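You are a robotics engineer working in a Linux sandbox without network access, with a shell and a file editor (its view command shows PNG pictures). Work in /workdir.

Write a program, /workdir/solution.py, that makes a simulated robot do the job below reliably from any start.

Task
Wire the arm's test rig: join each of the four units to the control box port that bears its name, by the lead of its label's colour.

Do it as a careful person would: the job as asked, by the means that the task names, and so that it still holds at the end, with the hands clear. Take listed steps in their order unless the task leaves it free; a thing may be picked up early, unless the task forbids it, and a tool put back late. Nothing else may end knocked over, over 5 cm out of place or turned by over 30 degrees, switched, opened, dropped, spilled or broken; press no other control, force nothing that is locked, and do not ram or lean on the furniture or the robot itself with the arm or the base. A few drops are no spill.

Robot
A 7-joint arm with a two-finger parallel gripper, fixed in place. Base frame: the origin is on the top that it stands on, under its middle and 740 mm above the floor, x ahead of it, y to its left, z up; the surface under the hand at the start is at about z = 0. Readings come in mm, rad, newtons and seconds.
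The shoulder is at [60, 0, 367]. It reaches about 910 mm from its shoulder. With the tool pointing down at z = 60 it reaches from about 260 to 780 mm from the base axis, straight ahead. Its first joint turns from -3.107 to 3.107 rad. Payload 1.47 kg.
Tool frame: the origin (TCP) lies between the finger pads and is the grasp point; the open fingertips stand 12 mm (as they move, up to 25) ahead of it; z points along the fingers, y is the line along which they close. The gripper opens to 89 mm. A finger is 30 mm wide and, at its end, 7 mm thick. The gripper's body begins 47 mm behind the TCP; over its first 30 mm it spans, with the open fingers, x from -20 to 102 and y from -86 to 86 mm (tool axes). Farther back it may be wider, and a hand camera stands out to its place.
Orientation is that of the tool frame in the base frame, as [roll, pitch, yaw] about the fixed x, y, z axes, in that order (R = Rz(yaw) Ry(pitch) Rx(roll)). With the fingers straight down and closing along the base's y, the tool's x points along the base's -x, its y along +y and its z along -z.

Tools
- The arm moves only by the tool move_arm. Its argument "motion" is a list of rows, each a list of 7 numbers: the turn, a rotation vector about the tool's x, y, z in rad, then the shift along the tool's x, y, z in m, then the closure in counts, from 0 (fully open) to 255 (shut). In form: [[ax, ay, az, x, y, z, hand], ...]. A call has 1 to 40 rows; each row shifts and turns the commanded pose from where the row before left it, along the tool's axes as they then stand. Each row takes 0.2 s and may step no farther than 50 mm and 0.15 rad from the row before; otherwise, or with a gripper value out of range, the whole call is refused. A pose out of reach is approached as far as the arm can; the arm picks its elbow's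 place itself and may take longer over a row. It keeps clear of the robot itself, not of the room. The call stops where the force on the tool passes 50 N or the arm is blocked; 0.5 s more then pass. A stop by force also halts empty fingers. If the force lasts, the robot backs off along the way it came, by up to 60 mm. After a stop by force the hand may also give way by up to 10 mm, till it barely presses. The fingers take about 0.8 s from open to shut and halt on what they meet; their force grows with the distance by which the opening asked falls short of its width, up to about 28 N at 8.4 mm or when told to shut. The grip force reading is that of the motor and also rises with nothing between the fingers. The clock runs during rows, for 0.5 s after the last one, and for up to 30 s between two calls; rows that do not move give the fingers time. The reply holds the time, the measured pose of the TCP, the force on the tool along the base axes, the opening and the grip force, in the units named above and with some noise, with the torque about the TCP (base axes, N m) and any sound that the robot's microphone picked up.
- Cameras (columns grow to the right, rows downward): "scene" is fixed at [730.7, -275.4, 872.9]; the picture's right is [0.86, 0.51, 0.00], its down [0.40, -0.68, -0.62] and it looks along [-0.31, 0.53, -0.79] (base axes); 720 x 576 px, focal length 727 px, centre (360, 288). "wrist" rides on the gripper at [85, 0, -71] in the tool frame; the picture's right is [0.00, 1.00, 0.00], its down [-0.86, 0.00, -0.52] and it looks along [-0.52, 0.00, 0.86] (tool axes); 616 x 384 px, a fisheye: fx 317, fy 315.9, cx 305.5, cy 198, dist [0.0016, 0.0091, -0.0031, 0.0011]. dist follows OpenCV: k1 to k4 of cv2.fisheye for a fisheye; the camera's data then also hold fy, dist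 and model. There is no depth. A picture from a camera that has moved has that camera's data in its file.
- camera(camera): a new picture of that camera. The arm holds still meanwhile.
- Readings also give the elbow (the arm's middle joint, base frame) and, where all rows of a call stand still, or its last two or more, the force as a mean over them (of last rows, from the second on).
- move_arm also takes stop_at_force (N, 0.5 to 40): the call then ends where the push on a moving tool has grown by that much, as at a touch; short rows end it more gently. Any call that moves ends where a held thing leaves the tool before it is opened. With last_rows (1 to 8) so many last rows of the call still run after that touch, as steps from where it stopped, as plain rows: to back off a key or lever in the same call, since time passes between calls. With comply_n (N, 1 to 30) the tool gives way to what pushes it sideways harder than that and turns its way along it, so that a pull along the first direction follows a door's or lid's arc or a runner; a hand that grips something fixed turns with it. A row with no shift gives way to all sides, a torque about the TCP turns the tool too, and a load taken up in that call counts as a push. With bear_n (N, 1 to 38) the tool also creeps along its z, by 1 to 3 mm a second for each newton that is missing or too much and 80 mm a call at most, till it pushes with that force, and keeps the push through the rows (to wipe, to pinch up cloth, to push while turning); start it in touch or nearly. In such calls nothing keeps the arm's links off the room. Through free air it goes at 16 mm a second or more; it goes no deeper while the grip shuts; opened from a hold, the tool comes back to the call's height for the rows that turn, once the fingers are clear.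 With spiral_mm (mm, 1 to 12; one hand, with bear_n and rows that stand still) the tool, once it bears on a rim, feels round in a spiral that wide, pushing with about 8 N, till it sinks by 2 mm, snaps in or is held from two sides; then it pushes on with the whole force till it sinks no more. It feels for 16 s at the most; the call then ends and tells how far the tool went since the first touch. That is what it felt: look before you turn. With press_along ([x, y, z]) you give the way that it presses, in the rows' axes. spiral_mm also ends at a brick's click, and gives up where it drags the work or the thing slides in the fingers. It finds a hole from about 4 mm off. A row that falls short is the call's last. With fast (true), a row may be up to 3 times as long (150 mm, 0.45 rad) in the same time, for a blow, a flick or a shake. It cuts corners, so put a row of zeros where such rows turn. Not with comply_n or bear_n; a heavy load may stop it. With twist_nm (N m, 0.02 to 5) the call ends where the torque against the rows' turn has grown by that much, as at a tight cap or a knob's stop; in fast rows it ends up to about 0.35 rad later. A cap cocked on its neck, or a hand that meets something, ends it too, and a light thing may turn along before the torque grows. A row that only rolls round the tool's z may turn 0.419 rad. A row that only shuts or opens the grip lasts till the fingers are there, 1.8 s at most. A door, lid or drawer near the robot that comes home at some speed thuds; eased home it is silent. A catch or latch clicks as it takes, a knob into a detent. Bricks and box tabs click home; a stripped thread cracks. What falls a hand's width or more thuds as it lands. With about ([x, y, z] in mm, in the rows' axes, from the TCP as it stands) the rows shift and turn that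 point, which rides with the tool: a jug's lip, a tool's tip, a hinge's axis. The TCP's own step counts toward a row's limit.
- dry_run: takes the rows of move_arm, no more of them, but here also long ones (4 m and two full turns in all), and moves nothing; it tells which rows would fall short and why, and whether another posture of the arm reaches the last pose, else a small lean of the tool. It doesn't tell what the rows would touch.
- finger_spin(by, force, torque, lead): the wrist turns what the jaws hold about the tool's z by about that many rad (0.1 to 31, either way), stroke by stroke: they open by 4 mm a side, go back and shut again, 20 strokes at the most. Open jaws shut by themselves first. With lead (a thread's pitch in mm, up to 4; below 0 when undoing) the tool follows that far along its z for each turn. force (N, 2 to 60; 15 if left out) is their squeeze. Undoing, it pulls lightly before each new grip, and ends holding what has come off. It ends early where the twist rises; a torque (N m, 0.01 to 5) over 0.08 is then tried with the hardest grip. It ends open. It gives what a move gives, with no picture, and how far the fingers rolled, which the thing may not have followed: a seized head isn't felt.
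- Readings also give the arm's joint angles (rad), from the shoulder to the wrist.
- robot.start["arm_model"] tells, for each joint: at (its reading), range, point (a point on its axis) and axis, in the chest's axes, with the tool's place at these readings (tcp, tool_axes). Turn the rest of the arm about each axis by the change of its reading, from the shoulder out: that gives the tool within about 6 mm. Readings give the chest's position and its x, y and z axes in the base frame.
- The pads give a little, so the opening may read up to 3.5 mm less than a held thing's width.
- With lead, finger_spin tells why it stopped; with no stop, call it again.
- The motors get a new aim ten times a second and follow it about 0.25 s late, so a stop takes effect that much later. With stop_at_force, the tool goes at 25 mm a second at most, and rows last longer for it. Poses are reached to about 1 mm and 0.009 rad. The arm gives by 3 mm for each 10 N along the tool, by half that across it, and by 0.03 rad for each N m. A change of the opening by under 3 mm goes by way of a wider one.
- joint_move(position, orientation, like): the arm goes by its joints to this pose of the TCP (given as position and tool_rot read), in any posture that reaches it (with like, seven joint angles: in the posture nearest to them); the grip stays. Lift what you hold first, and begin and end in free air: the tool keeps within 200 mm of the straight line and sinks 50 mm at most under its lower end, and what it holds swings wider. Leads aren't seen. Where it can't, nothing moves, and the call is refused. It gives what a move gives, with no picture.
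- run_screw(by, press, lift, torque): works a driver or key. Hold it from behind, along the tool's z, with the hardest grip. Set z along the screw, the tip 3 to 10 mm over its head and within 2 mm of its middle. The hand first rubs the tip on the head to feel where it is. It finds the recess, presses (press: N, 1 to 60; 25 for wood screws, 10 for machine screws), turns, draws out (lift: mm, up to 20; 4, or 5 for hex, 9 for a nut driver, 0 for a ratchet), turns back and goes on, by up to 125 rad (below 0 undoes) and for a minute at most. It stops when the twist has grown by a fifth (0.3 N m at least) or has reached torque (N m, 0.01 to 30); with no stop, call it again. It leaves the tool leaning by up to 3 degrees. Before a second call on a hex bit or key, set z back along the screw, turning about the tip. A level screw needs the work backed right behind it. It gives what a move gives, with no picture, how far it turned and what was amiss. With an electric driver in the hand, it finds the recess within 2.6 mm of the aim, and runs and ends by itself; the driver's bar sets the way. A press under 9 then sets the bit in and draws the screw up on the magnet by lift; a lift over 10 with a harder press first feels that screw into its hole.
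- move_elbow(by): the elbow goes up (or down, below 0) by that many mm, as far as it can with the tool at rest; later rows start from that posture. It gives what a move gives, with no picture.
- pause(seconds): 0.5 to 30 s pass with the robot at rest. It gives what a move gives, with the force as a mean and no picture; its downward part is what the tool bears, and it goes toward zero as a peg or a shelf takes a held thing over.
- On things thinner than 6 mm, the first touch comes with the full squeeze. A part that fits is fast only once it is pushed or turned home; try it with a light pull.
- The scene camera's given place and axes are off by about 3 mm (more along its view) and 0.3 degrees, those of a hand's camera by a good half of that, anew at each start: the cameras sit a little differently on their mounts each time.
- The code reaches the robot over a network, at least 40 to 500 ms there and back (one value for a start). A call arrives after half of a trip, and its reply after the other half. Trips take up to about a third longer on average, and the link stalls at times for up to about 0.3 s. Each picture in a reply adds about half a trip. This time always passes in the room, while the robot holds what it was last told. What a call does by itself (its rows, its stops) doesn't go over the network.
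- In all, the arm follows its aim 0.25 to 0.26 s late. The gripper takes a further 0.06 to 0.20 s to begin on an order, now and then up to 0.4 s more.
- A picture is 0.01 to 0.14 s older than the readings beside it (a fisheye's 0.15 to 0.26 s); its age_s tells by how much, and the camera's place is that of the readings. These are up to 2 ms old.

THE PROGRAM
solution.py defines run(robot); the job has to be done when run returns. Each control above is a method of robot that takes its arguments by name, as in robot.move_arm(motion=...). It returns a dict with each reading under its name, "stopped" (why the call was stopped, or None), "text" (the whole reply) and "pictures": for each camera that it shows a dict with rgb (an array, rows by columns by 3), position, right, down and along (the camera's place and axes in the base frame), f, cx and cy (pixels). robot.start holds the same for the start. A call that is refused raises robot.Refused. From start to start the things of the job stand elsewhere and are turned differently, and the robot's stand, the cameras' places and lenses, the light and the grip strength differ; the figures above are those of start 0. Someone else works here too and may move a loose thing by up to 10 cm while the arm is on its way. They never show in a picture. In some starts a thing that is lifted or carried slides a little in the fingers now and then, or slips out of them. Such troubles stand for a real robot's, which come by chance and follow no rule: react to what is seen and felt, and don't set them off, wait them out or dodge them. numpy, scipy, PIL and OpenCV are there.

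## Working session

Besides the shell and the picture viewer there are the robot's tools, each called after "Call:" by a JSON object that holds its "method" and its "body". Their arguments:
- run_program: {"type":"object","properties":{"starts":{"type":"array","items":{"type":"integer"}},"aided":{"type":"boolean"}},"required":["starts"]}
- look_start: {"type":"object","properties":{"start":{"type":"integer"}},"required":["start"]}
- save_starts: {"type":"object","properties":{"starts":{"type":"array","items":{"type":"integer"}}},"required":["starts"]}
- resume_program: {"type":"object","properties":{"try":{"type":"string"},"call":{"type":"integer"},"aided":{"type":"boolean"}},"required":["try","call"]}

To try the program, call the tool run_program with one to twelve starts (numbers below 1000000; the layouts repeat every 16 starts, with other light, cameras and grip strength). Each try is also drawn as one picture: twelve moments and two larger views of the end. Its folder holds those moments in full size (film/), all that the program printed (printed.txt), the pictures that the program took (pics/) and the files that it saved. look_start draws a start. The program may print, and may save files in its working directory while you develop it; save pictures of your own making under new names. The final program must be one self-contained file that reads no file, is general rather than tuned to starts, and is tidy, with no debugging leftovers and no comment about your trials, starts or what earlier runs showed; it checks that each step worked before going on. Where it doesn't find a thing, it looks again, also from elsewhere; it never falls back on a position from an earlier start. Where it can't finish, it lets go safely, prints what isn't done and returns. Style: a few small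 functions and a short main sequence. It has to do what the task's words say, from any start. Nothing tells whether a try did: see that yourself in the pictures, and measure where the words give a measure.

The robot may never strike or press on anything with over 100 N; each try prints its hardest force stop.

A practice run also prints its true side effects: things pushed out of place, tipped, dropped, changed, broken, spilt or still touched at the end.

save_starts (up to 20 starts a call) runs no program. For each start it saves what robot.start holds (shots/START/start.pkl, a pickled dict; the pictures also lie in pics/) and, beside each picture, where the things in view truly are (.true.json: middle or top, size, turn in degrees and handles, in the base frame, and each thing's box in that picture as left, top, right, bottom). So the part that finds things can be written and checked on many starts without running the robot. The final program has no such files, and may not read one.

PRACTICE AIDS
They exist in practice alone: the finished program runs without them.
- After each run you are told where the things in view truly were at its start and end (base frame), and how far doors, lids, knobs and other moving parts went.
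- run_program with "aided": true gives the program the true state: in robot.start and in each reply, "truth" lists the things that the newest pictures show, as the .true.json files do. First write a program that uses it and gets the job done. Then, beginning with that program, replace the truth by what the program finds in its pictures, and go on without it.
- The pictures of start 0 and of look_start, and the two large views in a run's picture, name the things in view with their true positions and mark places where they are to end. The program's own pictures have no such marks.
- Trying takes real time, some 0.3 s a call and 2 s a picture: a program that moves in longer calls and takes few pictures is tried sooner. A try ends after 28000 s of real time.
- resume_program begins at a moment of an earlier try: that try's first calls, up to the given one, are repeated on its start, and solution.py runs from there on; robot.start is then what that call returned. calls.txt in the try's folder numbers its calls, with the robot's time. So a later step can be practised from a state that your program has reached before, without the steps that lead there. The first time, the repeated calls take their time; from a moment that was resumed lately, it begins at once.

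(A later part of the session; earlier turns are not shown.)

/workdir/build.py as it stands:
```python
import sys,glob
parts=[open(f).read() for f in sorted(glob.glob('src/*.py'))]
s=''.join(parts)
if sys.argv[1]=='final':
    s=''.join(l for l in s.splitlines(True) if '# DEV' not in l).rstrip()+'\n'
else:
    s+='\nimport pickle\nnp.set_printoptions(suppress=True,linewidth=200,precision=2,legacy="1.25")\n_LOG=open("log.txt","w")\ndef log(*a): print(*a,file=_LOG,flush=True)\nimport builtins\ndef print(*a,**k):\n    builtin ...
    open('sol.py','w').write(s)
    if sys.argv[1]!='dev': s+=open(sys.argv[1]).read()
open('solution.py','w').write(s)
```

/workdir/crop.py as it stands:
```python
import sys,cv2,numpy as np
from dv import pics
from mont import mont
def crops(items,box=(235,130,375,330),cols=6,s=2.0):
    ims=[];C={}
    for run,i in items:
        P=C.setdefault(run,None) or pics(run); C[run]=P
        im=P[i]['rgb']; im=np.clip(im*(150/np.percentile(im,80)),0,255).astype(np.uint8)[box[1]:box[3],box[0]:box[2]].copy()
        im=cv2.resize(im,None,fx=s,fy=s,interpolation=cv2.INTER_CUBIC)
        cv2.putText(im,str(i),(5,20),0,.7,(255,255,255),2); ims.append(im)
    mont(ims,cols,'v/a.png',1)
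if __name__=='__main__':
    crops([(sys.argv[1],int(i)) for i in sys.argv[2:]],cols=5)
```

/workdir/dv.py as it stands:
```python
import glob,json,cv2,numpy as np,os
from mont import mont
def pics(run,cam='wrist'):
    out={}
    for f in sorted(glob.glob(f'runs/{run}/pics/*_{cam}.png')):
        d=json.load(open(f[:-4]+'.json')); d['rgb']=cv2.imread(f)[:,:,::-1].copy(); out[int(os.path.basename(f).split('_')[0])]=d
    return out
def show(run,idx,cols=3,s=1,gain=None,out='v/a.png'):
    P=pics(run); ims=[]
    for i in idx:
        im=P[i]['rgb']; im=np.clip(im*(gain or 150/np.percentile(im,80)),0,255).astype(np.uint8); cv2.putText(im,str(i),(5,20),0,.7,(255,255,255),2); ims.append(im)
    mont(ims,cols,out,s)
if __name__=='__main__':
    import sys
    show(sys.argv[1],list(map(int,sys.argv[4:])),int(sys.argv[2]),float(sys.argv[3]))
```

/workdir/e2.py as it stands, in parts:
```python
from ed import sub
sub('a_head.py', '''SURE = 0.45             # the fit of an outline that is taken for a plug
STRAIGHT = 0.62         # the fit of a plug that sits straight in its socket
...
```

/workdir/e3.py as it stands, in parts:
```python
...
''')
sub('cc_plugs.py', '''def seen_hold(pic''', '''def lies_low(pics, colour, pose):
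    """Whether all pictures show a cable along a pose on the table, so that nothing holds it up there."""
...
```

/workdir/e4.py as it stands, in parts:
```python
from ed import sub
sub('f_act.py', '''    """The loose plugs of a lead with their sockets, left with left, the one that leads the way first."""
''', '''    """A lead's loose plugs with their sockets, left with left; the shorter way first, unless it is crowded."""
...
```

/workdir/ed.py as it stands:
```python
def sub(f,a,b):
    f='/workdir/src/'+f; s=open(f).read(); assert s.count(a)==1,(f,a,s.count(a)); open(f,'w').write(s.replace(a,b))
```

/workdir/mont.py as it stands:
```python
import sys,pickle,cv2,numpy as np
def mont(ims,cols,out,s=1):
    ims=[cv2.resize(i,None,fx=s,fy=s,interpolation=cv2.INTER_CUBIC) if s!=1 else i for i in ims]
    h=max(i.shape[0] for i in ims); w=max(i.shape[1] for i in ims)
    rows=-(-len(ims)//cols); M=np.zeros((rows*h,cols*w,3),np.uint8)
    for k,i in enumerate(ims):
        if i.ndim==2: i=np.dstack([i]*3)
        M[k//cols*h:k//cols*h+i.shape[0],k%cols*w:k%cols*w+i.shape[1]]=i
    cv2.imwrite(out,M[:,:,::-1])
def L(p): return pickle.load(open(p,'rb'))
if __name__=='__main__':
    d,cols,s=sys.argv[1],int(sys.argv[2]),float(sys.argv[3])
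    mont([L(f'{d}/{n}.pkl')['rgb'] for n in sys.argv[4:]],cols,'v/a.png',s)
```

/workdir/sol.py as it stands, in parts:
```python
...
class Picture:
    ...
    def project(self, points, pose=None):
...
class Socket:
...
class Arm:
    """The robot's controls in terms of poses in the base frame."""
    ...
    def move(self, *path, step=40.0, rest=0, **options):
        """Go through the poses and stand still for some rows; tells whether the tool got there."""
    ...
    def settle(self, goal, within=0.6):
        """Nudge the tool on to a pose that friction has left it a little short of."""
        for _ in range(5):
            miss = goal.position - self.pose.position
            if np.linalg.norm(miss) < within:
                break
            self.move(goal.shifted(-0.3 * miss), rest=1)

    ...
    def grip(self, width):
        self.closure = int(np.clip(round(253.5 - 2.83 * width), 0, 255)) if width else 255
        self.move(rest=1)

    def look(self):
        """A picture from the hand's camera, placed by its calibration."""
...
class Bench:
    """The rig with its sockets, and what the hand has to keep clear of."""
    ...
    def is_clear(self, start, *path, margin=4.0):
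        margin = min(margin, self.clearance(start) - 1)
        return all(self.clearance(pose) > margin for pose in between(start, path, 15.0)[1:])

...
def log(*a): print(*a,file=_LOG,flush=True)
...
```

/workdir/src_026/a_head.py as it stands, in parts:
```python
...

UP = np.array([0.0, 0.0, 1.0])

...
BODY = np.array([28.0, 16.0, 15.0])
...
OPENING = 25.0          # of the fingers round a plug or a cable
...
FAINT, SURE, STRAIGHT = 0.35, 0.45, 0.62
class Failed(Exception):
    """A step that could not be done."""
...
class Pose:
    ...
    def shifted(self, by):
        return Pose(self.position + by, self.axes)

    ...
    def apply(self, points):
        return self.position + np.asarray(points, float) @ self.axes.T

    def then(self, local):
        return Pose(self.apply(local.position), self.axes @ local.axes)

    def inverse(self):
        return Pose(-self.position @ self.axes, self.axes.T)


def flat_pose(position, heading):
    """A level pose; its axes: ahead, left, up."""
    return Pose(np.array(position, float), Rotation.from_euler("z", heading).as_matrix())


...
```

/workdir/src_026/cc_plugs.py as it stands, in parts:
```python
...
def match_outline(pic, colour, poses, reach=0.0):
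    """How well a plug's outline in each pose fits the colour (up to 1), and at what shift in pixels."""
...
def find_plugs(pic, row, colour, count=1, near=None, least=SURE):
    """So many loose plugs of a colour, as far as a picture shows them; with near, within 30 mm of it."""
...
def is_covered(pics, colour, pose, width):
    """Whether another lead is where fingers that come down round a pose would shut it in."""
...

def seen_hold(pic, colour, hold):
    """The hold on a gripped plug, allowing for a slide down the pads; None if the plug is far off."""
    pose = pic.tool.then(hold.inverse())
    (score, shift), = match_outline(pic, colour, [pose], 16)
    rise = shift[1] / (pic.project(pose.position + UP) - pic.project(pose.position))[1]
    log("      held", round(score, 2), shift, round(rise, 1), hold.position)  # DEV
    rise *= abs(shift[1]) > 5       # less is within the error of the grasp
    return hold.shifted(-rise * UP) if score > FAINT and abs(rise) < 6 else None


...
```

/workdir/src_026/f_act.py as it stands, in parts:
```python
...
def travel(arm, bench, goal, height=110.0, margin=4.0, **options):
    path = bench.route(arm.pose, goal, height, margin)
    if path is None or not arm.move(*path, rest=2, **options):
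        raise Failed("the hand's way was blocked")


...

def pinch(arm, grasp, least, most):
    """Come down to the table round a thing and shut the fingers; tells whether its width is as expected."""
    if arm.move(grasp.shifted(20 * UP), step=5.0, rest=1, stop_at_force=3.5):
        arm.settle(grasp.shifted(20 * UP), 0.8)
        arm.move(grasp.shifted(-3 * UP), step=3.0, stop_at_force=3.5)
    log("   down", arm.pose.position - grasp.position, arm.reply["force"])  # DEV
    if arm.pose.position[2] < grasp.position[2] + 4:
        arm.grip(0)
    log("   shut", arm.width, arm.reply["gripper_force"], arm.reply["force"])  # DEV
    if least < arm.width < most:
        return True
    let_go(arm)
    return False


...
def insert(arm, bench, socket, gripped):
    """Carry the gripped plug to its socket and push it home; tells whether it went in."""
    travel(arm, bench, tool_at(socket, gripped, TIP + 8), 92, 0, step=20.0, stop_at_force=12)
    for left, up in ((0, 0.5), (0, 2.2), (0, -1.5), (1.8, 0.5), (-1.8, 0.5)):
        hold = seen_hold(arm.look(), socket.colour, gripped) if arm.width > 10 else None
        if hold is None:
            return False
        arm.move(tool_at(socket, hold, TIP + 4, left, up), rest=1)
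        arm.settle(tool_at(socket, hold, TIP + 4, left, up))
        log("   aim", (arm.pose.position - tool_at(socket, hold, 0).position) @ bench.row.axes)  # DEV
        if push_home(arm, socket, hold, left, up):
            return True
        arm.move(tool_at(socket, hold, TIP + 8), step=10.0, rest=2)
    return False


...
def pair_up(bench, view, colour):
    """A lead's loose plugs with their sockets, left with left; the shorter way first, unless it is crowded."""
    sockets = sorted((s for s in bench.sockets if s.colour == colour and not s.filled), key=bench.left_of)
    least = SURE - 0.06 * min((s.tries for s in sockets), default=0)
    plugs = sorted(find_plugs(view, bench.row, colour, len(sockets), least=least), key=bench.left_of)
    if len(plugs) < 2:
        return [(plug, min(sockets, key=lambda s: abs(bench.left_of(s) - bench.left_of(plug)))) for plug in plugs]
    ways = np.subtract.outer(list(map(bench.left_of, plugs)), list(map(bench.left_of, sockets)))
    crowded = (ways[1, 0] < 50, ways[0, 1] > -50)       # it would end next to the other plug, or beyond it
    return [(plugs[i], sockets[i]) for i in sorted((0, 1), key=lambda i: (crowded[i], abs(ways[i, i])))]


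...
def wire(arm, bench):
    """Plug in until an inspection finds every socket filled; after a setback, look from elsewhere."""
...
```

```bash
cd /workdir && cat runs/027_start11/log.txt | cut -c1-190; ls runs/027_start11/pics | grep wrist.png | tr '\n' ' '
```

```text
      look [ 0.72  1.12 -1.43] 634.8 [-0.354, 0.255, 0.182, 1.948, 0.251, 1.002, 1.253] [180.7, -35.8, 639.4]
      look [ 0.33  1.03 -1.29] 639.1 [-0.133, -0.113, -0.099, 2.389, 0.3, 0.946, 1.154] [77.0, -7.9, 664.5]
      fit yellow [603.9   32.43] 162.9 [(0.81, 4), (0.7, 0)]
      look [ 0.12  1.32 -1.59] 645.1 [-0.03, 0.696, 0.061, 1.536, 0.054, 1.18, 0.297] [287.8, -2.1, 558.0]
      fit yellow [598.9   29.85] 141.1 [(0.72, 4), (0.67, 0)]
      look [ 0.2   1.06 -1.46] 649.8 [-0.042, 0.773, 0.024, 1.635, 0.19, 0.965, 0.532] [301.5, -10.7, 540.2]
      fit yellow [601.46  30.7 ] 150.3 [(0.66, 0), (0.65, 4)]
      look [ 0.24  1.53 -1.02] 654.0 [-0.035, 0.799, 0.035, 1.599, 0.129, 0.99, 0.422] [306.5, -5.9, 531.9]
      fit yellow [600.8   30.29] 145.7 [(0.68, 4), (0.65, 0)]
   stopped stopped in row 8: the force on the tool changed by as much as was asked; the commanded pose now lies on the ro [611.04  24.93  27.38] [0.2, -0.7, 0.4]
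      look [ 0.43  1.04 -1.39] 660.9 [-0.035, 0.904, 0.03, 1.576, 0.166, 0.904, 0.471] [321.9, -8.5, 506.4]
light 16.0 4.3 [ 0.4 -0.2  6.6]
      look [ 0.55  1.38 -1.6 ] 664.4 [-0.035, 0.89, 0.03, 1.58, 0.164, 0.915, 0.473] [320.8, -8.4, 513.3]
pressed 16.0 4.2 [ 1.13 -0.46 -0.21] [-0.8, -1.6, 6.7] None
      look [ 0.22  1.23 -1.47] 667.5 [-0.035, 0.904, 0.028, 1.574, 0.166, 0.902, 0.471] [323.7, -6.5, 507.3]
shut 16.0 [-0.9, -1.4, 8.4]
      look [ 0.36  1.05 -1.35] 670.3 [-0.035, 0.904, 0.03, 1.574, 0.164, 0.902, 0.466] [322.4, -6.2, 506.9]
      held 0.66 [-0.81  4.03] 1.9 [-12.77  -0.    19.43]
Pose(position=array([-12.77,  -0.  ,  19.43]), axes=array([[-0.96,  0.  ,  0.28],
       [ 0.  ,  1.  ,  0.  ],
       [-0.28,  0.  , -0.96]]))
      look [ 0.49  1.35 -1.72] 673.0 [-0.033, 0.829, 0.028, 1.595, 0.162, 0.958, 0.476] [312.2, -7.4, 526.8]
      held 0.63 [-0.81  1.61] 0.8 [-12.77  -0.    19.43]
Pose(position=array([-12.77,  -0.  ,  19.43]), axes=array([[-0.96,  0.  ,  0.28],
       [ 0.  ,  1.  ,  0.  ],
       [-0.28,  0.  , -0.96]]))
      look [ 0.32  1.23 -1.09] 685.1 [0.262, 0.538, 0.082, 2.189, 0.62, 0.394, 1.332] [246.3, 54.9, 591.4]
      held 0.64 [-1.61  0.81] 0.4 [-12.77  -0.    19.43]
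   aim [-18.21  -0.29   0.58]
   stopped stopped in row 10: the force on the tool changed by as much as was asked; the commanded pose now lies on the r [516.72 196.93  64.81] [-1.0, -1.6, 0.7]
   pushed 17 11.9 None [-11.91   0.42   0.38] [-1.0, -1.6, 0.7] 16.0 691.9 roll 0.003 0.0
      look [ 0.36  1.25 -1.38] 694.3 [0.251, 0.548, 0.093, 2.183, 0.634, 0.384, 1.309] [248.4, 53.2, 588.8]
      held 0.63 [-1.61 -0.81] -0.4 [-12.77  -0.    19.43]
   aim [-17.99   0.58   1.89]
   stopped stopped in row 14: the force on the tool changed by as much as was asked; the commanded pose now lies on the r [516.36 203.45  67.12] [0.0, -0.8, -0.1]
   pushed 17 5.4 None [-5.39  0.8   2.69] [0.0, -0.8, -0.1] 16.0 703.7 roll -0.001 0.0
   stopped stopped in row 15: the force on the tool changed by as much as was asked; the commanded pose now lies on the r [516.26 208.95  64.02] [1.2, 2.0, -1.4]
   pushed 27 -0.1 None [ 0.11  0.91 -0.41] [1.2, 2.0, -1.4] 16.0 707.2 roll 0.008 0.0
True
      look [ 0.49  1.23 -1.22] 710.5 [0.332, 0.408, -0.016, 2.208, 0.525, 0.51, 1.442] [216.4, 52.9, 614.2]
      seat yellow 6.5 0.83
410_wrist.png 414_wrist.png 417_wrist.png 420_wrist.png 423_wrist.png 427_wrist.png 432_wrist.png 435_wrist.png 438_wrist.png 441_wrist.png 444_wrist.png 452_wrist.png 465_wrist.png 
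```

```bash
cd /workdir && python3 crop.py 027_start11 420 423 427 432 435 438 441 444 452 465
```

```text
(no output)
```

View /workdir/v/a.png

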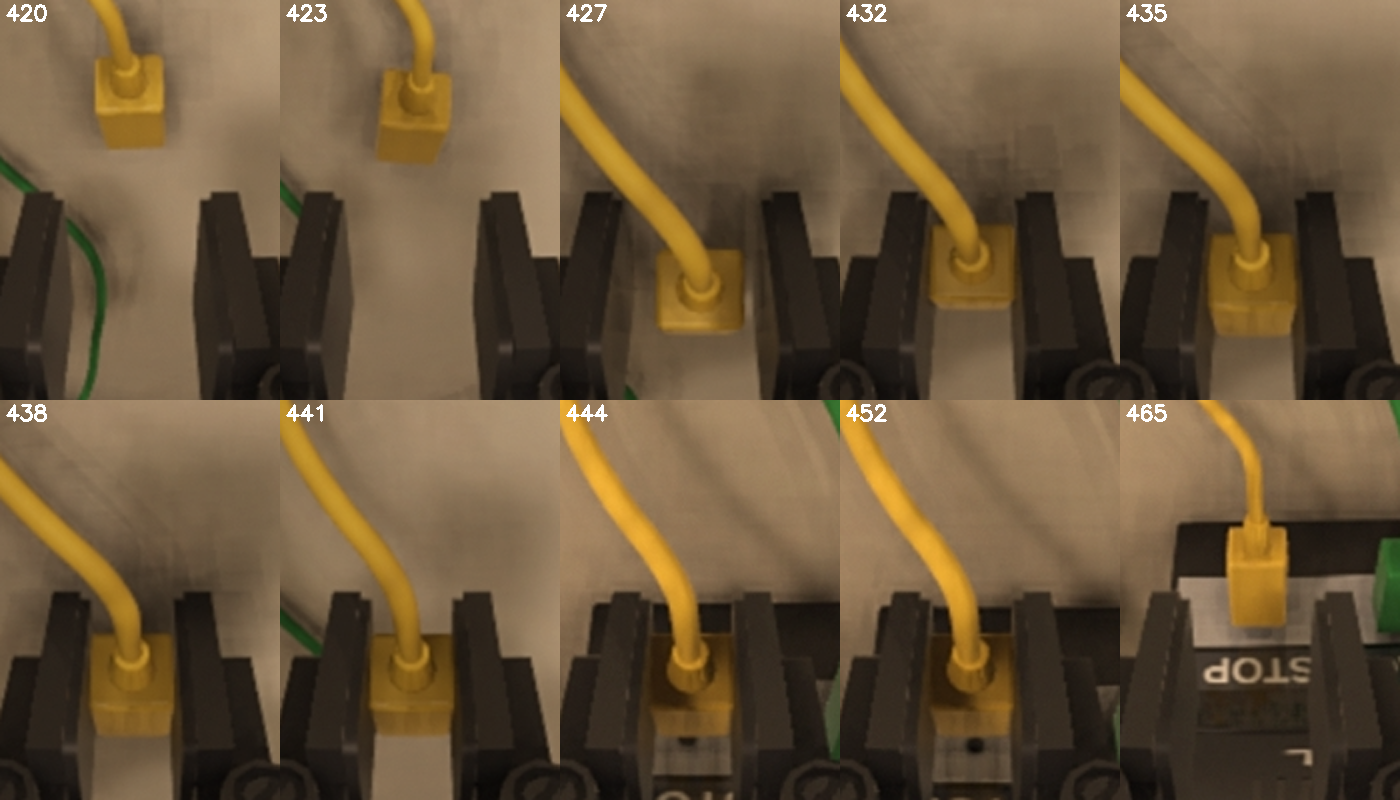

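```bash
cd /workdir && python3 - <<'E'
from ed import sub
sub('f_act.py','''    if path is None or not arm.move(*path, rest=2, **options):
        raise Failed("the hand's way was blocked")
''','''    if path is None:
        raise Failed("the hand's way is blocked")
    if not arm.move(*path, rest=2, **options):
        raise Failed(arm.reply["stopped"] or "the hand fell short")
''')
sub('f_act.py','''def pinch(arm, grasp, least, most):
    """Come down to the table round a thing and shut the fingers; tells whether its width is as expected."""
    if arm.move(grasp.shifted(20 * UP), step=5.0, rest=1, stop_at_force=3.5):
        arm.settle(grasp.shifted(20 * UP), 0.8)
        arm.move(grasp.shifted(-3 * UP), step=3.0, stop_at_force=3.5)
''','''def hover(arm, grasp):
    """Bring the fingertips gently to a plug's height over the table; tells whether nothing was in the way."""
    free = arm.move(grasp.shifted(BODY[2] * UP), step=5.0, rest=1, stop_at_force=3.5)
    if free:
        arm.settle(grasp.shifted(BODY[2] * UP), 0.8)
    return free


def press_flat(arm, grasp):
    """If a plug's cable holds its tail up, take that lightly and press the plug flat on the table."""
    if hover(arm, grasp):
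        arm.grip(BODY[1] - 3)
        log("   probe", arm.width, arm.reply["gripper_force"])  # DEV
        if arm.width > BODY[1] - 1.5:
            arm.move(grasp.shifted(-4 * UP), step=2.0, stop_at_force=15)
            log("   PRESSED", arm.width, arm.pose.position - grasp.position, arm.reply["force"])  # DEV
        else:
            arm.grip(OPENING)


def pinch(arm, grasp, least, most):
    """Come down to the table round a thing and shut the fingers; tells whether its width is as expected."""
    if hover(arm, grasp):
        arm.move(grasp.shifted(-3 * UP), step=3.0, stop_at_force=3.5)
''')
sub('f_act.py','''    if is_covered(pics, plug.colour, plug.pose, 8) or not bench.is_clear(arm.pose, grasp, margin=2) \\
            or not pinch(arm, grasp, BODY[1] - 2, BODY[1] + 1.5):
        return None
    return Pose(plug.pose.inverse().apply(arm.pose.position) * [1, 0, 1], hold.axes)
''','''    if is_covered(pics, plug.colour, plug.pose, 8) or not bench.is_clear(arm.pose, grasp, margin=2):
        return None
    press_flat(arm, grasp)
    if not pinch(arm, grasp, BODY[1] - 2, BODY[1] + 1.5):
        return None
    hold = Pose(plug.pose.inverse().apply(arm.pose.position) * [1, 0, 1], hold.axes)
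    return seen_hold(arm.look(), plug.colour, hold, AHEAD) or hold
''')
sub('f_act.py','seen_hold(arm.look(), socket.colour, gripped) if','seen_hold(arm.look(), socket.colour, gripped, UP) if')
sub('cc_plugs.py','''def seen_hold(pic, colour, hold):
    """The hold on a gripped plug, allowing for a slide down the pads; None if the plug is far off."""
    pose = pic.tool.then(hold.inverse())
    (score, shift), = match_outline(pic, colour, [pose], 16)
    rise = shift[1] / (pic.project(pose.position + UP) - pic.project(pose.position))[1]
    log("      held", round(score, 2), shift, round(rise, 1), hold.position)  # DEV
    rise *= abs(shift[1]) > 5       # less is within the error of the grasp
    return hold.shifted(-rise * UP) if score > FAINT and abs(rise) < 6 else None
''','''def seen_hold(pic, colour, hold, way):
    """The hold on a gripped plug, allowing for a slide one way along the pads; None if the plug is far off."""
    pose = pic.tool.then(hold.inverse())
    (score, shift), = match_outline(pic, colour, [pose], 16)
    slide = shift[1] / (pic.project(pose.apply(way)) - pic.project(pose.position))[1]
    log("      held", round(score, 2), shift, round(slide, 1), hold.position, "x" if way[0] else "z")  # DEV
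    slide *= abs(shift[1]) > 5      # less is within the error of the grasp
    return hold.shifted(-slide * way) if score > FAINT and abs(slide * way[2]) < 6 else None
''')
sub('a_head.py','UP = np.array([0.0, 0.0, 1.0])','AHEAD, UP = np.array([1.0, 0.0, 0.0]), np.array([0.0, 0.0, 1.0])')
sub('f_act.py','''    plugs = sorted(find_plugs(view, bench.row, colour, len(sockets), least=least), key=bench.left_of)
''','''    plugs = find_plugs(view, bench.row, colour, len(sockets), least=least)
''')
sub('f_act.py','''    ways = np.subtract.outer(''','''    facing = bench.inward / 2 + sum(plug.pose.axes[:, 0] for plug in plugs)
    plugs.sort(key=lambda plug: np.cross(facing, plug.pose.position)[2])
    ways = np.subtract.outer(''')
E
cat > x6.py <<'E'

def run(robot):
    arm = Arm(robot)
    x = np.array([1.23, 1.48, -0.48, -1.03, 1.18, 0.52])
    arm.mount_error = Pose(x[:3], Rotation.from_rotvec(x[3:6] / 500).as_matrix())
    row = flat_pose([451.2, 235.7, 0], np.radians(89.92))
    cols = "green yellow yellow green red blue blue red".split()
    sockets = [Socket(row.then(flat_pose([0, l, 45], 0)), c in ("red", "green"), c, True) for l, c in zip((-255.1, -165.1, -66, -21.9, 22.1, 66.2, 165.2, 255.1), cols)]
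    sockets[2].filled = sockets[1].filled = False
    bench = Bench(row, sockets)
    arm.grip(OPENING)
    arm.look()
    wire(arm, bench)
    rise(arm, bench)
E
python3 build.py x6.py
```

```text
(no output)
```

Call:
{"method": "resume_program", "body": {"try": "026_start11", "call": 363}}

```text
start 11: the program ran to its end; ended at 762 s after 85 calls; force stops 0; side effects: none; picture: runs/028_start11/film.png
truly, at the start (base frame, mm): red lead middle [426.0, -6.0, 3.0]; red plug middle [355.0, 92.0, 8.0], turned 14.0 degrees; red plug middle [442.0, 114.0, 8.0], turned 14.0 degrees; blue lead middle [239.0, -45.0, 3.0]; blue plug middle [178.0, 58.0, 8.0], turned 9.0 degrees; blue plug middle [267.0, 72.0, 8.0], turned 9.0 degrees; yellow lead middle [642.0, 34.0, 3.0]; yellow plug middle [716.0, 131.0, 8.0], turned -15.0 degrees; yellow plug middle [629.0, 154.0, 8.0], turned -16.0 degrees; green lead middle [584.0, 68.0, 4.0]; green plug middle [574.0, 188.0, 8.0], turned 25.0 degrees; green plug middle [495.0, 150.0, 8.0], turned 26.0 degrees
truly, at the end (base frame, mm): red lead middle [312.0, 126.0, 22.0]; red plug middle [195.0, 222.0, 45.0], turned 0.0 degrees; red plug middle [428.0, 222.0, 45.0], turned 0.0 degrees; blue lead middle [335.0, 113.0, 23.0]; blue plug middle [285.0, 221.0, 45.0], turned 0.0 degrees; blue plug middle [384.0, 221.0, 45.0], turned 0.0 degrees; yellow lead middle [580.0, 118.0, 21.0]; yellow plug middle [615.0, 223.0, 45.0], turned 0.0 degrees; yellow plug middle [516.0, 223.0, 45.0], turned 0.0 degrees; green lead middle [587.0, 127.0, 18.0]; green plug middle [705.0, 222.0, 45.0], turned -1.0 degrees; green plug middle [472.0, 222.0, 45.0], turned 0.0 degrees
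```

```bash
cd /workdir && grep -v "      look\|dry every\|stopped in row" runs/028_start11/log.txt | cut -c1-150; I=$(ls runs/028_start11/pics | grep wrist.png | sed 's/_wrist.png//' | sort -n | head -10 | tr '\n' ' '); python3 crop.py 028_start11 $I
```

```text
      fit yellow [604.14  32.59] 162.3 [(0.81, 4), (0.7, 0)]
      fit yellow [617.65 191.45] 118.0 [(0.76, 4), (0.69, 0)]
step 639.0 yellow [604.14  32.59] 162 -66 0 0.81
   hold 0
      fit yellow [599.29  30.11] 139.4 [(0.73, 4), (0.68, 0)]
      fit yellow [601.75  30.92] 152.0 [(0.66, 0), (0.65, 4)]
   crowding 0 [0, 0, 0]
   probe 16.1 8.1
   PRESSED 16.1 [ 3.74 -1.18  1.48] [-0.4, -0.7, 9.1]
   down [-0.76 -0.08  1.58] [-0.4, -0.8, 1.0]
   shut 16.1 27.3 [-0.1, 0.0, 0.1]
      held 0.83 [-0.81  4.85] 3.9 [-10.88   0.    21.77] x
      held 0.81 [-1.62  4.85] 2.3 [-10.88   0.    21.77] z
   aim [-17.71  -0.03   0.23]
   pushed 17 4.6 snap [-4.61  0.89 -0.07] [-1.0, -1.3, -0.7] 16.1 692.4 roll 0.006 0.0
      seat yellow 1.5 0.82
      fit yellow [615.56 197.9 ] 115.7 [(0.77, 4), (0.7, 0)]
step 702.5 yellow [615.56 197.9 ] 116 -165 0 0.77
   hold 0
      fit yellow [613.97 197.78] 119.1 [(0.86, 4), (0.76, 0)]
      fit yellow [613.9  198.08] 118.6 [(0.86, 4), (0.8, 0)]
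   crowding 0 [0, 0, 0]
   probe 13.1 0.0
   down [ 0.72  0.25 -0.86] [0.9, -0.9, 0.7]
   shut 15.9 27.9 [0.8, 0.3, 0.4]
      held 0.82 [-0.81  0.81] 0.7 [-11.84  -0.    19.23] x
      held 0.84 [-0.81 -1.62] -0.8 [-11.84  -0.    19.23] z
   aim [-18.24   0.11   0.29]
   pushed 17 -0.5 snap [0.45 0.64 0.29] [-0.2, -1.1, -0.8] 15.9 737.6 roll 0.004 0.0
      seat yellow 1.0 0.81
      seat green 1.5 0.7
      seat yellow 2.0 0.78
      seat yellow 2.0 0.79
      seat green 0.5 0.76
      seat red 1.0 0.77
      seat blue 1.0 0.81
      seat blue 1.0 0.8
      seat red 1.0 0.8
```

View /workdir/v/a.png

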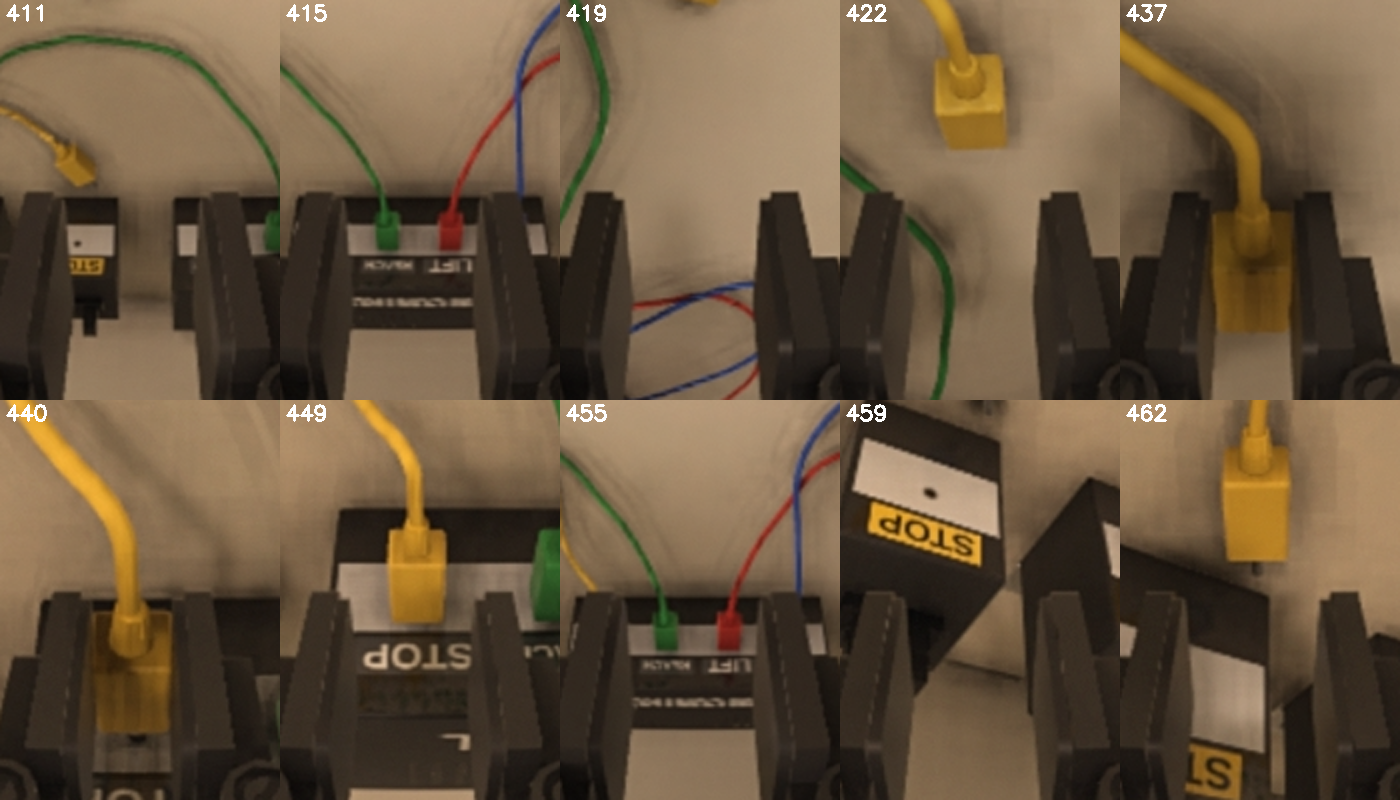

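```bash
cd /workdir && python3 - <<'E'
from ed import sub
sub('cc_plugs.py','abs(slide * way[2]) < 6','abs(slide) < 8')
E
python3 build.py dev && cp -r src src_029 && cat > ls.sh <<'E'
#!/bin/bash
grep -v "      fit\|      start\|      look\|   stopped stopped in row [0-9]*: the force on the tool changed\|dry every\|   down\|crowding 0 \|   aim\|^holes\|^tints\|^unfolded\|   hold 0\|pushed 17 -\?[01]\.[0-9] snap\|seat [a-z]* -\?[012]\.[05] 0\.[6-9]\|seat [a-z]* [-0-9.]* -0\.\|held 0\.[6-9][0-9]* \[[^]]*\] -\?[01]\.[0-9]\|shut 1[56]\.[0-9] \|probe 1[23]\.\|^fit" $(find runs/$1 -name log.txt | head -1) | cut -c1-${2:-190}
E
```

```text
(no output)
```

Call:
{"method": "run_program", "body": {"starts": [240011,1607,160010,1616,1633,1650,1667,1685,96008,112009,320012,480013]}}

```text
start 240011: the program ran to its end; ended at 570 s after 345 calls; force stops 0; side effects: none; picture: runs/029_start240011/film.png
truly, at the start (base frame, mm): red lead middle [426.0, -6.0, 3.0]; red plug middle [355.0, 92.0, 8.0], turned 14.0 degrees; red plug middle [442.0, 114.0, 8.0], turned 14.0 degrees; blue lead middle [239.0, -45.0, 3.0]; blue plug middle [178.0, 58.0, 8.0], turned 9.0 degrees; blue plug middle [267.0, 72.0, 8.0], turned 9.0 degrees; yellow lead middle [642.0, 34.0, 3.0]; yellow plug middle [716.0, 131.0, 8.0], turned -15.0 degrees; yellow plug middle [629.0, 154.0, 8.0], turned -16.0 degrees; green lead middle [584.0, 68.0, 4.0]; green plug middle [574.0, 188.0, 8.0], turned 25.0 degrees; green plug middle [495.0, 150.0, 8.0], turned 26.0 degrees
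truly, at the end (base frame, mm): red lead middle [311.0, 126.0, 22.0]; red plug middle [195.0, 222.0, 45.0], turned 0.0 degrees; red plug middle [428.0, 222.0, 45.0], turned 0.0 degrees; blue lead middle [335.0, 113.0, 23.0]; blue plug middle [285.0, 220.0, 45.0], turned -1.0 degrees; blue plug middle [384.0, 221.0, 45.0], turned 0.0 degrees; yellow lead middle [536.0, 134.0, 33.0]; yellow plug middle [615.0, 223.0, 45.0], turned -1.0 degrees; green lead middle [584.0, 127.0, 19.0]; green plug middle [705.0, 222.0, 44.0], turned 0.0 degrees; green plug middle [472.0, 222.0, 45.0], turned 1.0 degrees
All four leads are plugged in.

start 1607: the program ran to its end; ended at 900 s after 469 calls; force stops 0; side effects: none; picture: runs/029_start1607/film.png
truly, at the start (base frame, mm): red lead middle [313.0, 150.0, 4.0]; red plug middle [338.0, 273.0, 8.0], turned -35.0 degrees; red plug middle [412.0, 213.0, 8.0], turned -30.0 degrees; blue lead middle [284.0, 128.0, 3.0]; blue plug middle [187.0, 197.0, 8.0], turned 35.0 degrees; blue plug middle [262.0, 247.0, 8.0], turned 28.0 degrees; yellow lead middle [595.0, 78.0, 3.0]; yellow plug middle [692.0, 150.0, 8.0], turned -32.0 degrees; yellow plug middle [616.0, 197.0, 8.0], turned -32.0 degrees; green lead middle [559.0, 179.0, 8.0]; green plug middle [599.0, 293.0, 8.0], turned 3.0 degrees; green plug middle [510.0, 287.0, 8.0], turned 3.0 degrees
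truly, at the end (base frame, mm): red lead middle [314.0, 225.0, 21.0]; red plug middle [195.0, 322.0, 45.0], turned 1.0 degrees; red plug middle [428.0, 322.0, 45.0], turned 0.0 degrees; blue lead middle [332.0, 213.0, 22.0]; blue plug middle [285.0, 321.0, 45.0], turned 0.0 degrees; blue plug middle [384.0, 320.0, 44.0], turned 0.0 degrees; yellow lead middle [564.0, 213.0, 23.0]; yellow plug middle [615.0, 323.0, 45.0], turned 0.0 degrees; yellow plug middle [516.0, 323.0, 45.0], turned 0.0 degrees; green lead middle [588.0, 226.0, 24.0]; green plug middle [705.0, 322.0, 45.0], turned 0.0 degrees; green plug middle [472.0, 322.0, 45.0], turned 0.0 degrees
Setback: no loose plug was found.
Setback: no loose plug was found.
Setback: no loose plug was found.
All four leads are plugged in.

start 160010: the program ran to its end; ended at 706 s after 367 calls; force stops 0; side effects: none; picture: runs/029_start160010/film.png
truly, at the start (base frame, mm): red lead middle [475.0, 84.0, 5.0]; red plug middle [433.0, 197.0, 8.0], turned -3.0 degrees; red plug middle [523.0, 195.0, 8.0], turned -1.0 degrees; blue lead middle [235.0, 153.0, 3.0]; blue plug middle [206.0, 269.0, 8.0], turned -8.0 degrees; blue plug middle [296.0, 255.0, 8.0], turned -8.0 degrees; yellow lead middle [607.0, 124.0, 4.0]; yellow plug middle [709.0, 190.0, 8.0], turned -35.0 degrees; yellow plug middle [635.0, 242.0, 8.0], turned -35.0 degrees; green lead middle [552.0, 163.0, 4.0]; green plug middle [581.0, 280.0, 8.0], turned 7.0 degrees; green plug middle [492.0, 268.0, 8.0], turned 7.0 degrees
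truly, at the end (base frame, mm): red lead middle [311.0, 225.0, 23.0]; red plug middle [195.0, 322.0, 45.0], turned 0.0 degrees; red plug middle [428.0, 322.0, 45.0], turned 0.0 degrees; blue lead middle [318.0, 220.0, 21.0]; blue plug middle [285.0, 321.0, 45.0], turned 0.0 degrees; blue plug middle [384.0, 320.0, 44.0], turned 0.0 degrees; yellow lead middle [562.0, 214.0, 22.0]; yellow plug middle [615.0, 323.0, 45.0], turned 0.0 degrees; yellow plug middle [516.0, 323.0, 45.0], turned 0.0 degrees; green lead middle [587.0, 225.0, 23.0]; green plug middle [705.0, 322.0, 45.0], turned -1.0 degrees; green plug middle [472.0, 322.0, 45.0], turned 0.0 degrees
Setback: no way was found to draw the red plug into the open.
All four leads are plugged in.

start 1616: the program ran to its end; ended at 686 s after 353 calls; force stops 0; side effects: none; picture: runs/029_start1616/film.png
truly, at the start (base frame, mm): red lead middle [361.0, 157.0, 4.0]; red plug middle [303.0, 277.0, 8.0], turned -15.0 degrees; red plug middle [390.0, 253.0, 8.0], turned -15.0 degrees; blue lead middle [315.0, 56.0, 4.0]; blue plug middle [264.0, 164.0, 8.0], turned 2.0 degrees; blue plug middle [354.0, 169.0, 8.0], turned 4.0 degrees; yellow lead middle [697.0, 84.0, 3.0]; yellow plug middle [740.0, 198.0, 8.0], turned 1.0 degrees; yellow plug middle [650.0, 196.0, 8.0], turned 1.0 degrees; green lead middle [496.0, 114.0, 3.0]; green plug middle [565.0, 213.0, 8.0], turned -13.0 degrees; green plug middle [478.0, 233.0, 8.0], turned -13.0 degrees
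truly, at the end (base frame, mm): red lead middle [329.0, 229.0, 22.0]; red plug middle [195.0, 322.0, 45.0], turned 0.0 degrees; red plug middle [428.0, 322.0, 45.0], turned -1.0 degrees; blue lead middle [333.0, 213.0, 22.0]; blue plug middle [285.0, 320.0, 45.0], turned 0.0 degrees; blue plug middle [384.0, 321.0, 45.0], turned 0.0 degrees; yellow lead middle [565.0, 213.0, 23.0]; yellow plug middle [615.0, 323.0, 45.0], turned 1.0 degrees; yellow plug middle [516.0, 323.0, 45.0], turned 0.0 degrees; green lead middle [588.0, 226.0, 21.0]; green plug middle [705.0, 322.0, 45.0], turned 0.0 degrees; green plug middle [472.0, 322.0, 45.0], turned 0.0 degrees
truly, parts that move: left wardrobe door turns from 0 (shut) to 100 (open) degrees: 0 at the start, 0 to 0 on the way, 0 at the end
All four leads are plugged in.

start 1633: the program ran to its end; ended at 533 s after 335 calls; force stops 0; side effects: none; picture: runs/029_start1633/film.png
truly, at the start (base frame, mm): red lead middle [397.0, 133.0, 3.0]; red plug middle [334.0, 236.0, 8.0], turned 10.0 degrees; red plug middle [422.0, 251.0, 8.0], turned 10.0 degrees; blue lead middle [298.0, 48.0, 3.0]; blue plug middle [204.0, 123.0, 8.0], turned 29.0 degrees; blue plug middle [283.0, 167.0, 8.0], turned 29.0 degrees; yellow lead middle [673.0, 124.0, 3.0]; yellow plug middle [741.0, 225.0, 8.0], turned -12.0 degrees; yellow plug middle [653.0, 243.0, 8.0], turned -12.0 degrees; green lead middle [543.0, 131.0, 3.0]; green plug middle [588.0, 243.0, 8.0], turned 0.0 degrees; green plug middle [498.0, 243.0, 8.0], turned 0.0 degrees
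truly, at the end (base frame, mm): red lead middle [311.0, 226.0, 22.0]; red plug middle [195.0, 322.0, 45.0], turned 0.0 degrees; red plug middle [428.0, 322.0, 45.0], turned 0.0 degrees; blue lead middle [335.0, 213.0, 23.0]; blue plug middle [285.0, 321.0, 45.0], turned 0.0 degrees; blue plug middle [384.0, 321.0, 45.0], turned 0.0 degrees; yellow lead middle [564.0, 213.0, 22.0]; yellow plug middle [615.0, 323.0, 45.0], turned 0.0 degrees; yellow plug middle [516.0, 323.0, 45.0], turned 0.0 degrees; green lead middle [588.0, 225.0, 24.0]; green plug middle [705.0, 322.0, 45.0], turned 0.0 degrees; green plug middle [472.0, 322.0, 45.0], turned 0.0 degrees
All four leads are plugged in.

start 1650: the program ran to its end; ended at 804 s after 432 calls; force stops 0; side effects: none; picture: runs/029_start1650/film.png
truly, at the start (base frame, mm): red lead middle [437.0, 153.0, 3.0]; red plug middle [354.0, 242.0, 8.0], turned 21.0 degrees; red plug middle [438.0, 274.0, 8.0], turned 21.0 degrees; blue lead middle [228.0, 94.0, 3.0]; blue plug middle [153.0, 187.0, 8.0], turned 17.0 degrees; blue plug middle [239.0, 213.0, 8.0], turned 17.0 degrees; yellow lead middle [758.0, 150.0, 3.0]; yellow plug middle [735.0, 269.0, 8.0], turned 33.0 degrees; yellow plug middle [659.0, 221.0, 8.0], turned 33.0 degrees; green lead middle [574.0, 116.0, 3.0]; green plug middle [601.0, 234.0, 8.0], turned 9.0 degrees; green plug middle [512.0, 220.0, 8.0], turned 9.0 degrees
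truly, at the end (base frame, mm): red lead middle [311.0, 226.0, 22.0]; red plug middle [195.0, 322.0, 45.0], turned 0.0 degrees; red plug middle [428.0, 322.0, 45.0], turned 0.0 degrees; blue lead middle [336.0, 213.0, 23.0]; blue plug middle [285.0, 321.0, 45.0], turned 0.0 degrees; blue plug middle [384.0, 321.0, 45.0], turned 0.0 degrees; yellow lead middle [581.0, 218.0, 22.0]; yellow plug middle [615.0, 323.0, 45.0], turned 0.0 degrees; yellow plug middle [516.0, 322.0, 45.0], turned 0.0 degrees; green lead middle [588.0, 226.0, 21.0]; green plug middle [705.0, 322.0, 45.0], turned 0.0 degrees; green plug middle [472.0, 322.0, 45.0], turned 0.0 degrees
truly, parts that move: left wardrobe door turns from 0 (shut) to 100 (open) degrees: 0 at the start, 0 to 0 on the way, 0 at the end
Setback: the yellow cable could not be drawn.
All four leads are plugged in.

start 1667: the program ran to its end; ended at 694 s after 418 calls; force stops 0; side effects: none; picture: runs/029_start1667/film.png
truly, at the start (base frame, mm): red lead middle [338.0, 149.0, 4.0]; red plug middle [356.0, 269.0, 8.0], turned -32.0 degrees; red plug middle [434.0, 222.0, 8.0], turned -31.0 degrees; blue lead middle [287.0, 157.0, 4.0]; blue plug middle [210.0, 250.0, 8.0], turned 17.0 degrees; blue plug middle [298.0, 275.0, 8.0], turned 18.0 degrees; yellow lead middle [632.0, 95.0, 3.0]; yellow plug middle [729.0, 167.0, 8.0], turned -32.0 degrees; yellow plug middle [653.0, 215.0, 8.0], turned -32.0 degrees; green lead middle [514.0, 122.0, 3.0]; green plug middle [581.0, 225.0, 8.0], turned -12.0 degrees; green plug middle [492.0, 240.0, 8.0], turned -10.0 degrees
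truly, at the end (base frame, mm): red lead middle [312.0, 225.0, 22.0]; red plug middle [195.0, 322.0, 46.0], turned 0.0 degrees; red plug middle [428.0, 322.0, 45.0], turned -1.0 degrees; blue lead middle [317.0, 218.0, 21.0]; blue plug middle [285.0, 321.0, 45.0], turned 0.0 degrees; blue plug middle [385.0, 320.0, 44.0], turned 2.0 degrees; yellow lead middle [564.0, 213.0, 24.0]; yellow plug middle [615.0, 323.0, 45.0], turned 0.0 degrees; yellow plug middle [516.0, 323.0, 45.0], turned 0.0 degrees; green lead middle [588.0, 226.0, 22.0]; green plug middle [705.0, 322.0, 45.0], turned 0.0 degrees; green plug middle [472.0, 322.0, 45.0], turned 0.0 degrees
truly, parts that move: left wardrobe door turns from 0 (shut) to 100 (open) degrees: 0 at the start, 0 to 0 on the way, 0 at the end
Setback: the blue cable could not be drawn.
All four leads are plugged in.

start 1685: the program ran to its end; ended at 635 s after 335 calls; force stops 0; side effects: none; picture: runs/029_start1685/film.png
truly, at the start (base frame, mm): red lead middle [342.0, 169.0, 3.0]; red plug middle [297.0, 281.0, 8.0], turned 0.0 degrees; red plug middle [387.0, 281.0, 8.0], turned 0.0 degrees; blue lead middle [245.0, 96.0, 3.0]; blue plug middle [172.0, 190.0, 8.0], turned 18.0 degrees; blue plug middle [257.0, 215.0, 8.0], turned 10.0 degrees; yellow lead middle [638.0, 95.0, 3.0]; yellow plug middle [711.0, 190.0, 8.0], turned -16.0 degrees; yellow plug middle [625.0, 216.0, 8.0], turned -16.0 degrees; green lead middle [517.0, 99.0, 3.0]; green plug middle [556.0, 215.0, 8.0], turned 3.0 degrees; green plug middle [467.0, 209.0, 8.0], turned 4.0 degrees
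truly, at the end (base frame, mm): red lead middle [311.0, 225.0, 22.0]; red plug middle [195.0, 322.0, 45.0], turned 0.0 degrees; red plug middle [428.0, 322.0, 45.0], turned 0.0 degrees; blue lead middle [335.0, 213.0, 23.0]; blue plug middle [285.0, 321.0, 45.0], turned 0.0 degrees; blue plug middle [384.0, 321.0, 45.0], turned 0.0 degrees; yellow lead middle [563.0, 214.0, 22.0]; yellow plug middle [615.0, 323.0, 45.0], turned 0.0 degrees; yellow plug middle [516.0, 323.0, 45.0], turned 0.0 degrees; green lead middle [589.0, 225.0, 24.0]; green plug middle [705.0, 322.0, 45.0], turned 0.0 degrees; green plug middle [472.0, 322.0, 45.0], turned 0.0 degrees
All four leads are plugged in.

start 96008: the program ran to its end; ended at 577 s after 350 calls; force stops 0; side effects: none; picture: runs/029_start96008/film.png
truly, at the start (base frame, mm): red lead middle [337.0, 129.0, 3.0]; red plug middle [294.0, 243.0, 8.0], turned -1.0 degrees; red plug middle [384.0, 241.0, 8.0], turned -1.0 degrees; blue lead middle [222.0, 77.0, 3.0]; blue plug middle [167.0, 182.0, 8.0], turned 5.0 degrees; blue plug middle [257.0, 191.0, 8.0], turned 5.0 degrees; yellow lead middle [730.0, 143.0, 3.0]; yellow plug middle [712.0, 263.0, 8.0], turned 30.0 degrees; yellow plug middle [635.0, 218.0, 8.0], turned 30.0 degrees; green lead middle [553.0, 158.0, 3.0]; green plug middle [548.0, 279.0, 8.0], turned 24.0 degrees; green plug middle [466.0, 242.0, 8.0], turned 24.0 degrees
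truly, at the end (base frame, mm): red lead middle [312.0, 225.0, 22.0]; red plug middle [195.0, 322.0, 45.0], turned 0.0 degrees; red plug middle [428.0, 322.0, 45.0], turned 0.0 degrees; blue lead middle [336.0, 213.0, 23.0]; blue plug middle [285.0, 321.0, 45.0], turned 0.0 degrees; blue plug middle [384.0, 321.0, 45.0], turned 0.0 degrees; yellow lead middle [581.0, 219.0, 21.0]; yellow plug middle [615.0, 323.0, 45.0], turned 0.0 degrees; yellow plug middle [516.0, 323.0, 45.0], turned 0.0 degrees; green lead middle [589.0, 225.0, 23.0]; green plug middle [705.0, 322.0, 45.0], turned 0.0 degrees; green plug middle [472.0, 322.0, 45.0], turned 0.0 degrees
Setback: the yellow cable could not be drawn.
All four leads are plugged in.

start 112009: the program ran to its end; ended at 583 s after 368 calls; force stops 1, the hardest at 50 N; side effects: none; picture: runs/029_start112009/film.png
truly, at the start (base frame, mm): red lead middle [168.0, -388.0, 3.0]; red plug middle [282.0, -348.0, 8.0], turned -93.0 degrees; red plug middle [278.0, -438.0, 8.0], turned -93.0 degrees; blue lead middle [170.0, -194.0, 3.0]; blue plug middle [287.0, -219.0, 8.0], turned -124.0 degrees; blue plug middle [236.0, -293.0, 8.0], turned -124.0 degrees; yellow lead middle [78.0, -576.0, 3.0]; yellow plug middle [192.0, -619.0, 8.0], turned -89.0 degrees; yellow plug middle [190.0, -529.0, 8.0], turned -89.0 degrees; green lead middle [143.0, -541.0, 4.0]; green plug middle [260.0, -569.0, 8.0], turned -82.0 degrees; green plug middle [247.0, -480.0, 8.0], turned -82.0 degrees
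truly, at the end (base frame, mm): red lead middle [223.0, -312.0, 28.0]; red plug middle [322.0, -195.0, 45.0], turned -90.0 degrees; red plug middle [322.0, -428.0, 45.0], turned -90.0 degrees; blue lead middle [213.0, -336.0, 22.0]; blue plug middle [321.0, -285.0, 45.0], turned -90.0 degrees; blue plug middle [321.0, -384.0, 45.0], turned -90.0 degrees; yellow lead middle [213.0, -567.0, 23.0]; yellow plug middle [323.0, -615.0, 45.0], turned -90.0 degrees; yellow plug middle [323.0, -516.0, 45.0], turned -90.0 degrees; green lead middle [225.0, -587.0, 22.0]; green plug middle [322.0, -705.0, 45.0], turned -91.0 degrees; green plug middle [322.0, -472.0, 45.0], turned -90.0 degrees
All four leads are plugged in.

start 320012: the program ran to its end; ended at 608 s after 351 calls; force stops 0; side effects: none; picture: runs/029_start320012/film.png
truly, at the start (base frame, mm): red lead middle [353.0, 155.0, 3.0]; red plug middle [298.0, 262.0, 8.0], turned 5.0 degrees; red plug middle [387.0, 270.0, 8.0], turned 5.0 degrees; blue lead middle [301.0, 35.0, 3.0]; blue plug middle [258.0, 146.0, 8.0], turned -1.0 degrees; blue plug middle [348.0, 144.0, 8.0], turned -1.0 degrees; yellow lead middle [687.0, 110.0, 3.0]; yellow plug middle [709.0, 229.0, 8.0], turned 12.0 degrees; yellow plug middle [621.0, 211.0, 8.0], turned 12.0 degrees; green lead middle [505.0, 105.0, 3.0]; green plug middle [534.0, 223.0, 8.0], turned 8.0 degrees; green plug middle [445.0, 210.0, 8.0], turned 8.0 degrees
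truly, at the end (base frame, mm): red lead middle [312.0, 225.0, 22.0]; red plug middle [195.0, 322.0, 45.0], turned 1.0 degrees; red plug middle [428.0, 323.0, 45.0], turned 0.0 degrees; blue lead middle [336.0, 213.0, 23.0]; blue plug middle [285.0, 321.0, 45.0], turned 0.0 degrees; blue plug middle [384.0, 321.0, 45.0], turned 0.0 degrees; yellow lead middle [564.0, 213.0, 23.0]; yellow plug middle [615.0, 323.0, 45.0], turned 0.0 degrees; yellow plug middle [516.0, 323.0, 45.0], turned 0.0 degrees; green lead middle [591.0, 225.0, 20.0]; green plug middle [705.0, 322.0, 45.0], turned -1.0 degrees; green plug middle [473.0, 322.0, 45.0], turned 1.0 degrees
All four leads are plugged in.

start 480013: the program ran to its end; ended at 607 s after 353 calls; force stops 0; side effects: none; picture: runs/029_start480013/film.png
truly, at the start (base frame, mm): red lead middle [343.0, 103.0, 3.0]; red plug middle [323.0, 223.0, 8.0], turned -13.0 degrees; red plug middle [411.0, 203.0, 8.0], turned -13.0 degrees; blue lead middle [251.0, 146.0, 3.0]; blue plug middle [191.0, 223.0, 8.0], turned 35.0 degrees; blue plug middle [265.0, 274.0, 8.0], turned 35.0 degrees; yellow lead middle [737.0, 150.0, 3.0]; yellow plug middle [784.0, 262.0, 8.0], turned -1.0 degrees; yellow plug middle [694.0, 264.0, 8.0], turned -1.0 degrees; green lead middle [482.0, 171.0, 3.0]; green plug middle [509.0, 289.0, 8.0], turned 9.0 degrees; green plug middle [420.0, 275.0, 8.0], turned 9.0 degrees
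truly, at the end (base frame, mm): red lead middle [311.0, 224.0, 24.0]; red plug middle [195.0, 322.0, 45.0], turned 0.0 degrees; red plug middle [428.0, 322.0, 45.0], turned 0.0 degrees; blue lead middle [303.0, 221.0, 23.0]; blue plug middle [285.0, 321.0, 45.0], turned 0.0 degrees; blue plug middle [384.0, 321.0, 45.0], turned 0.0 degrees; yellow lead middle [565.0, 213.0, 23.0]; yellow plug middle [615.0, 323.0, 45.0], turned 0.0 degrees; yellow plug middle [516.0, 323.0, 45.0], turned 0.0 degrees; green lead middle [588.0, 226.0, 21.0]; green plug middle [705.0, 322.0, 45.0], turned 0.0 degrees; green plug middle [472.0, 322.0, 45.0], turned 0.0 degrees
truly, parts that move: left wardrobe door turns from 0 (shut) to 100 (open) degrees: 0 at the start, 0 to 0 on the way, 0 at the end
All four leads are plugged in.
```

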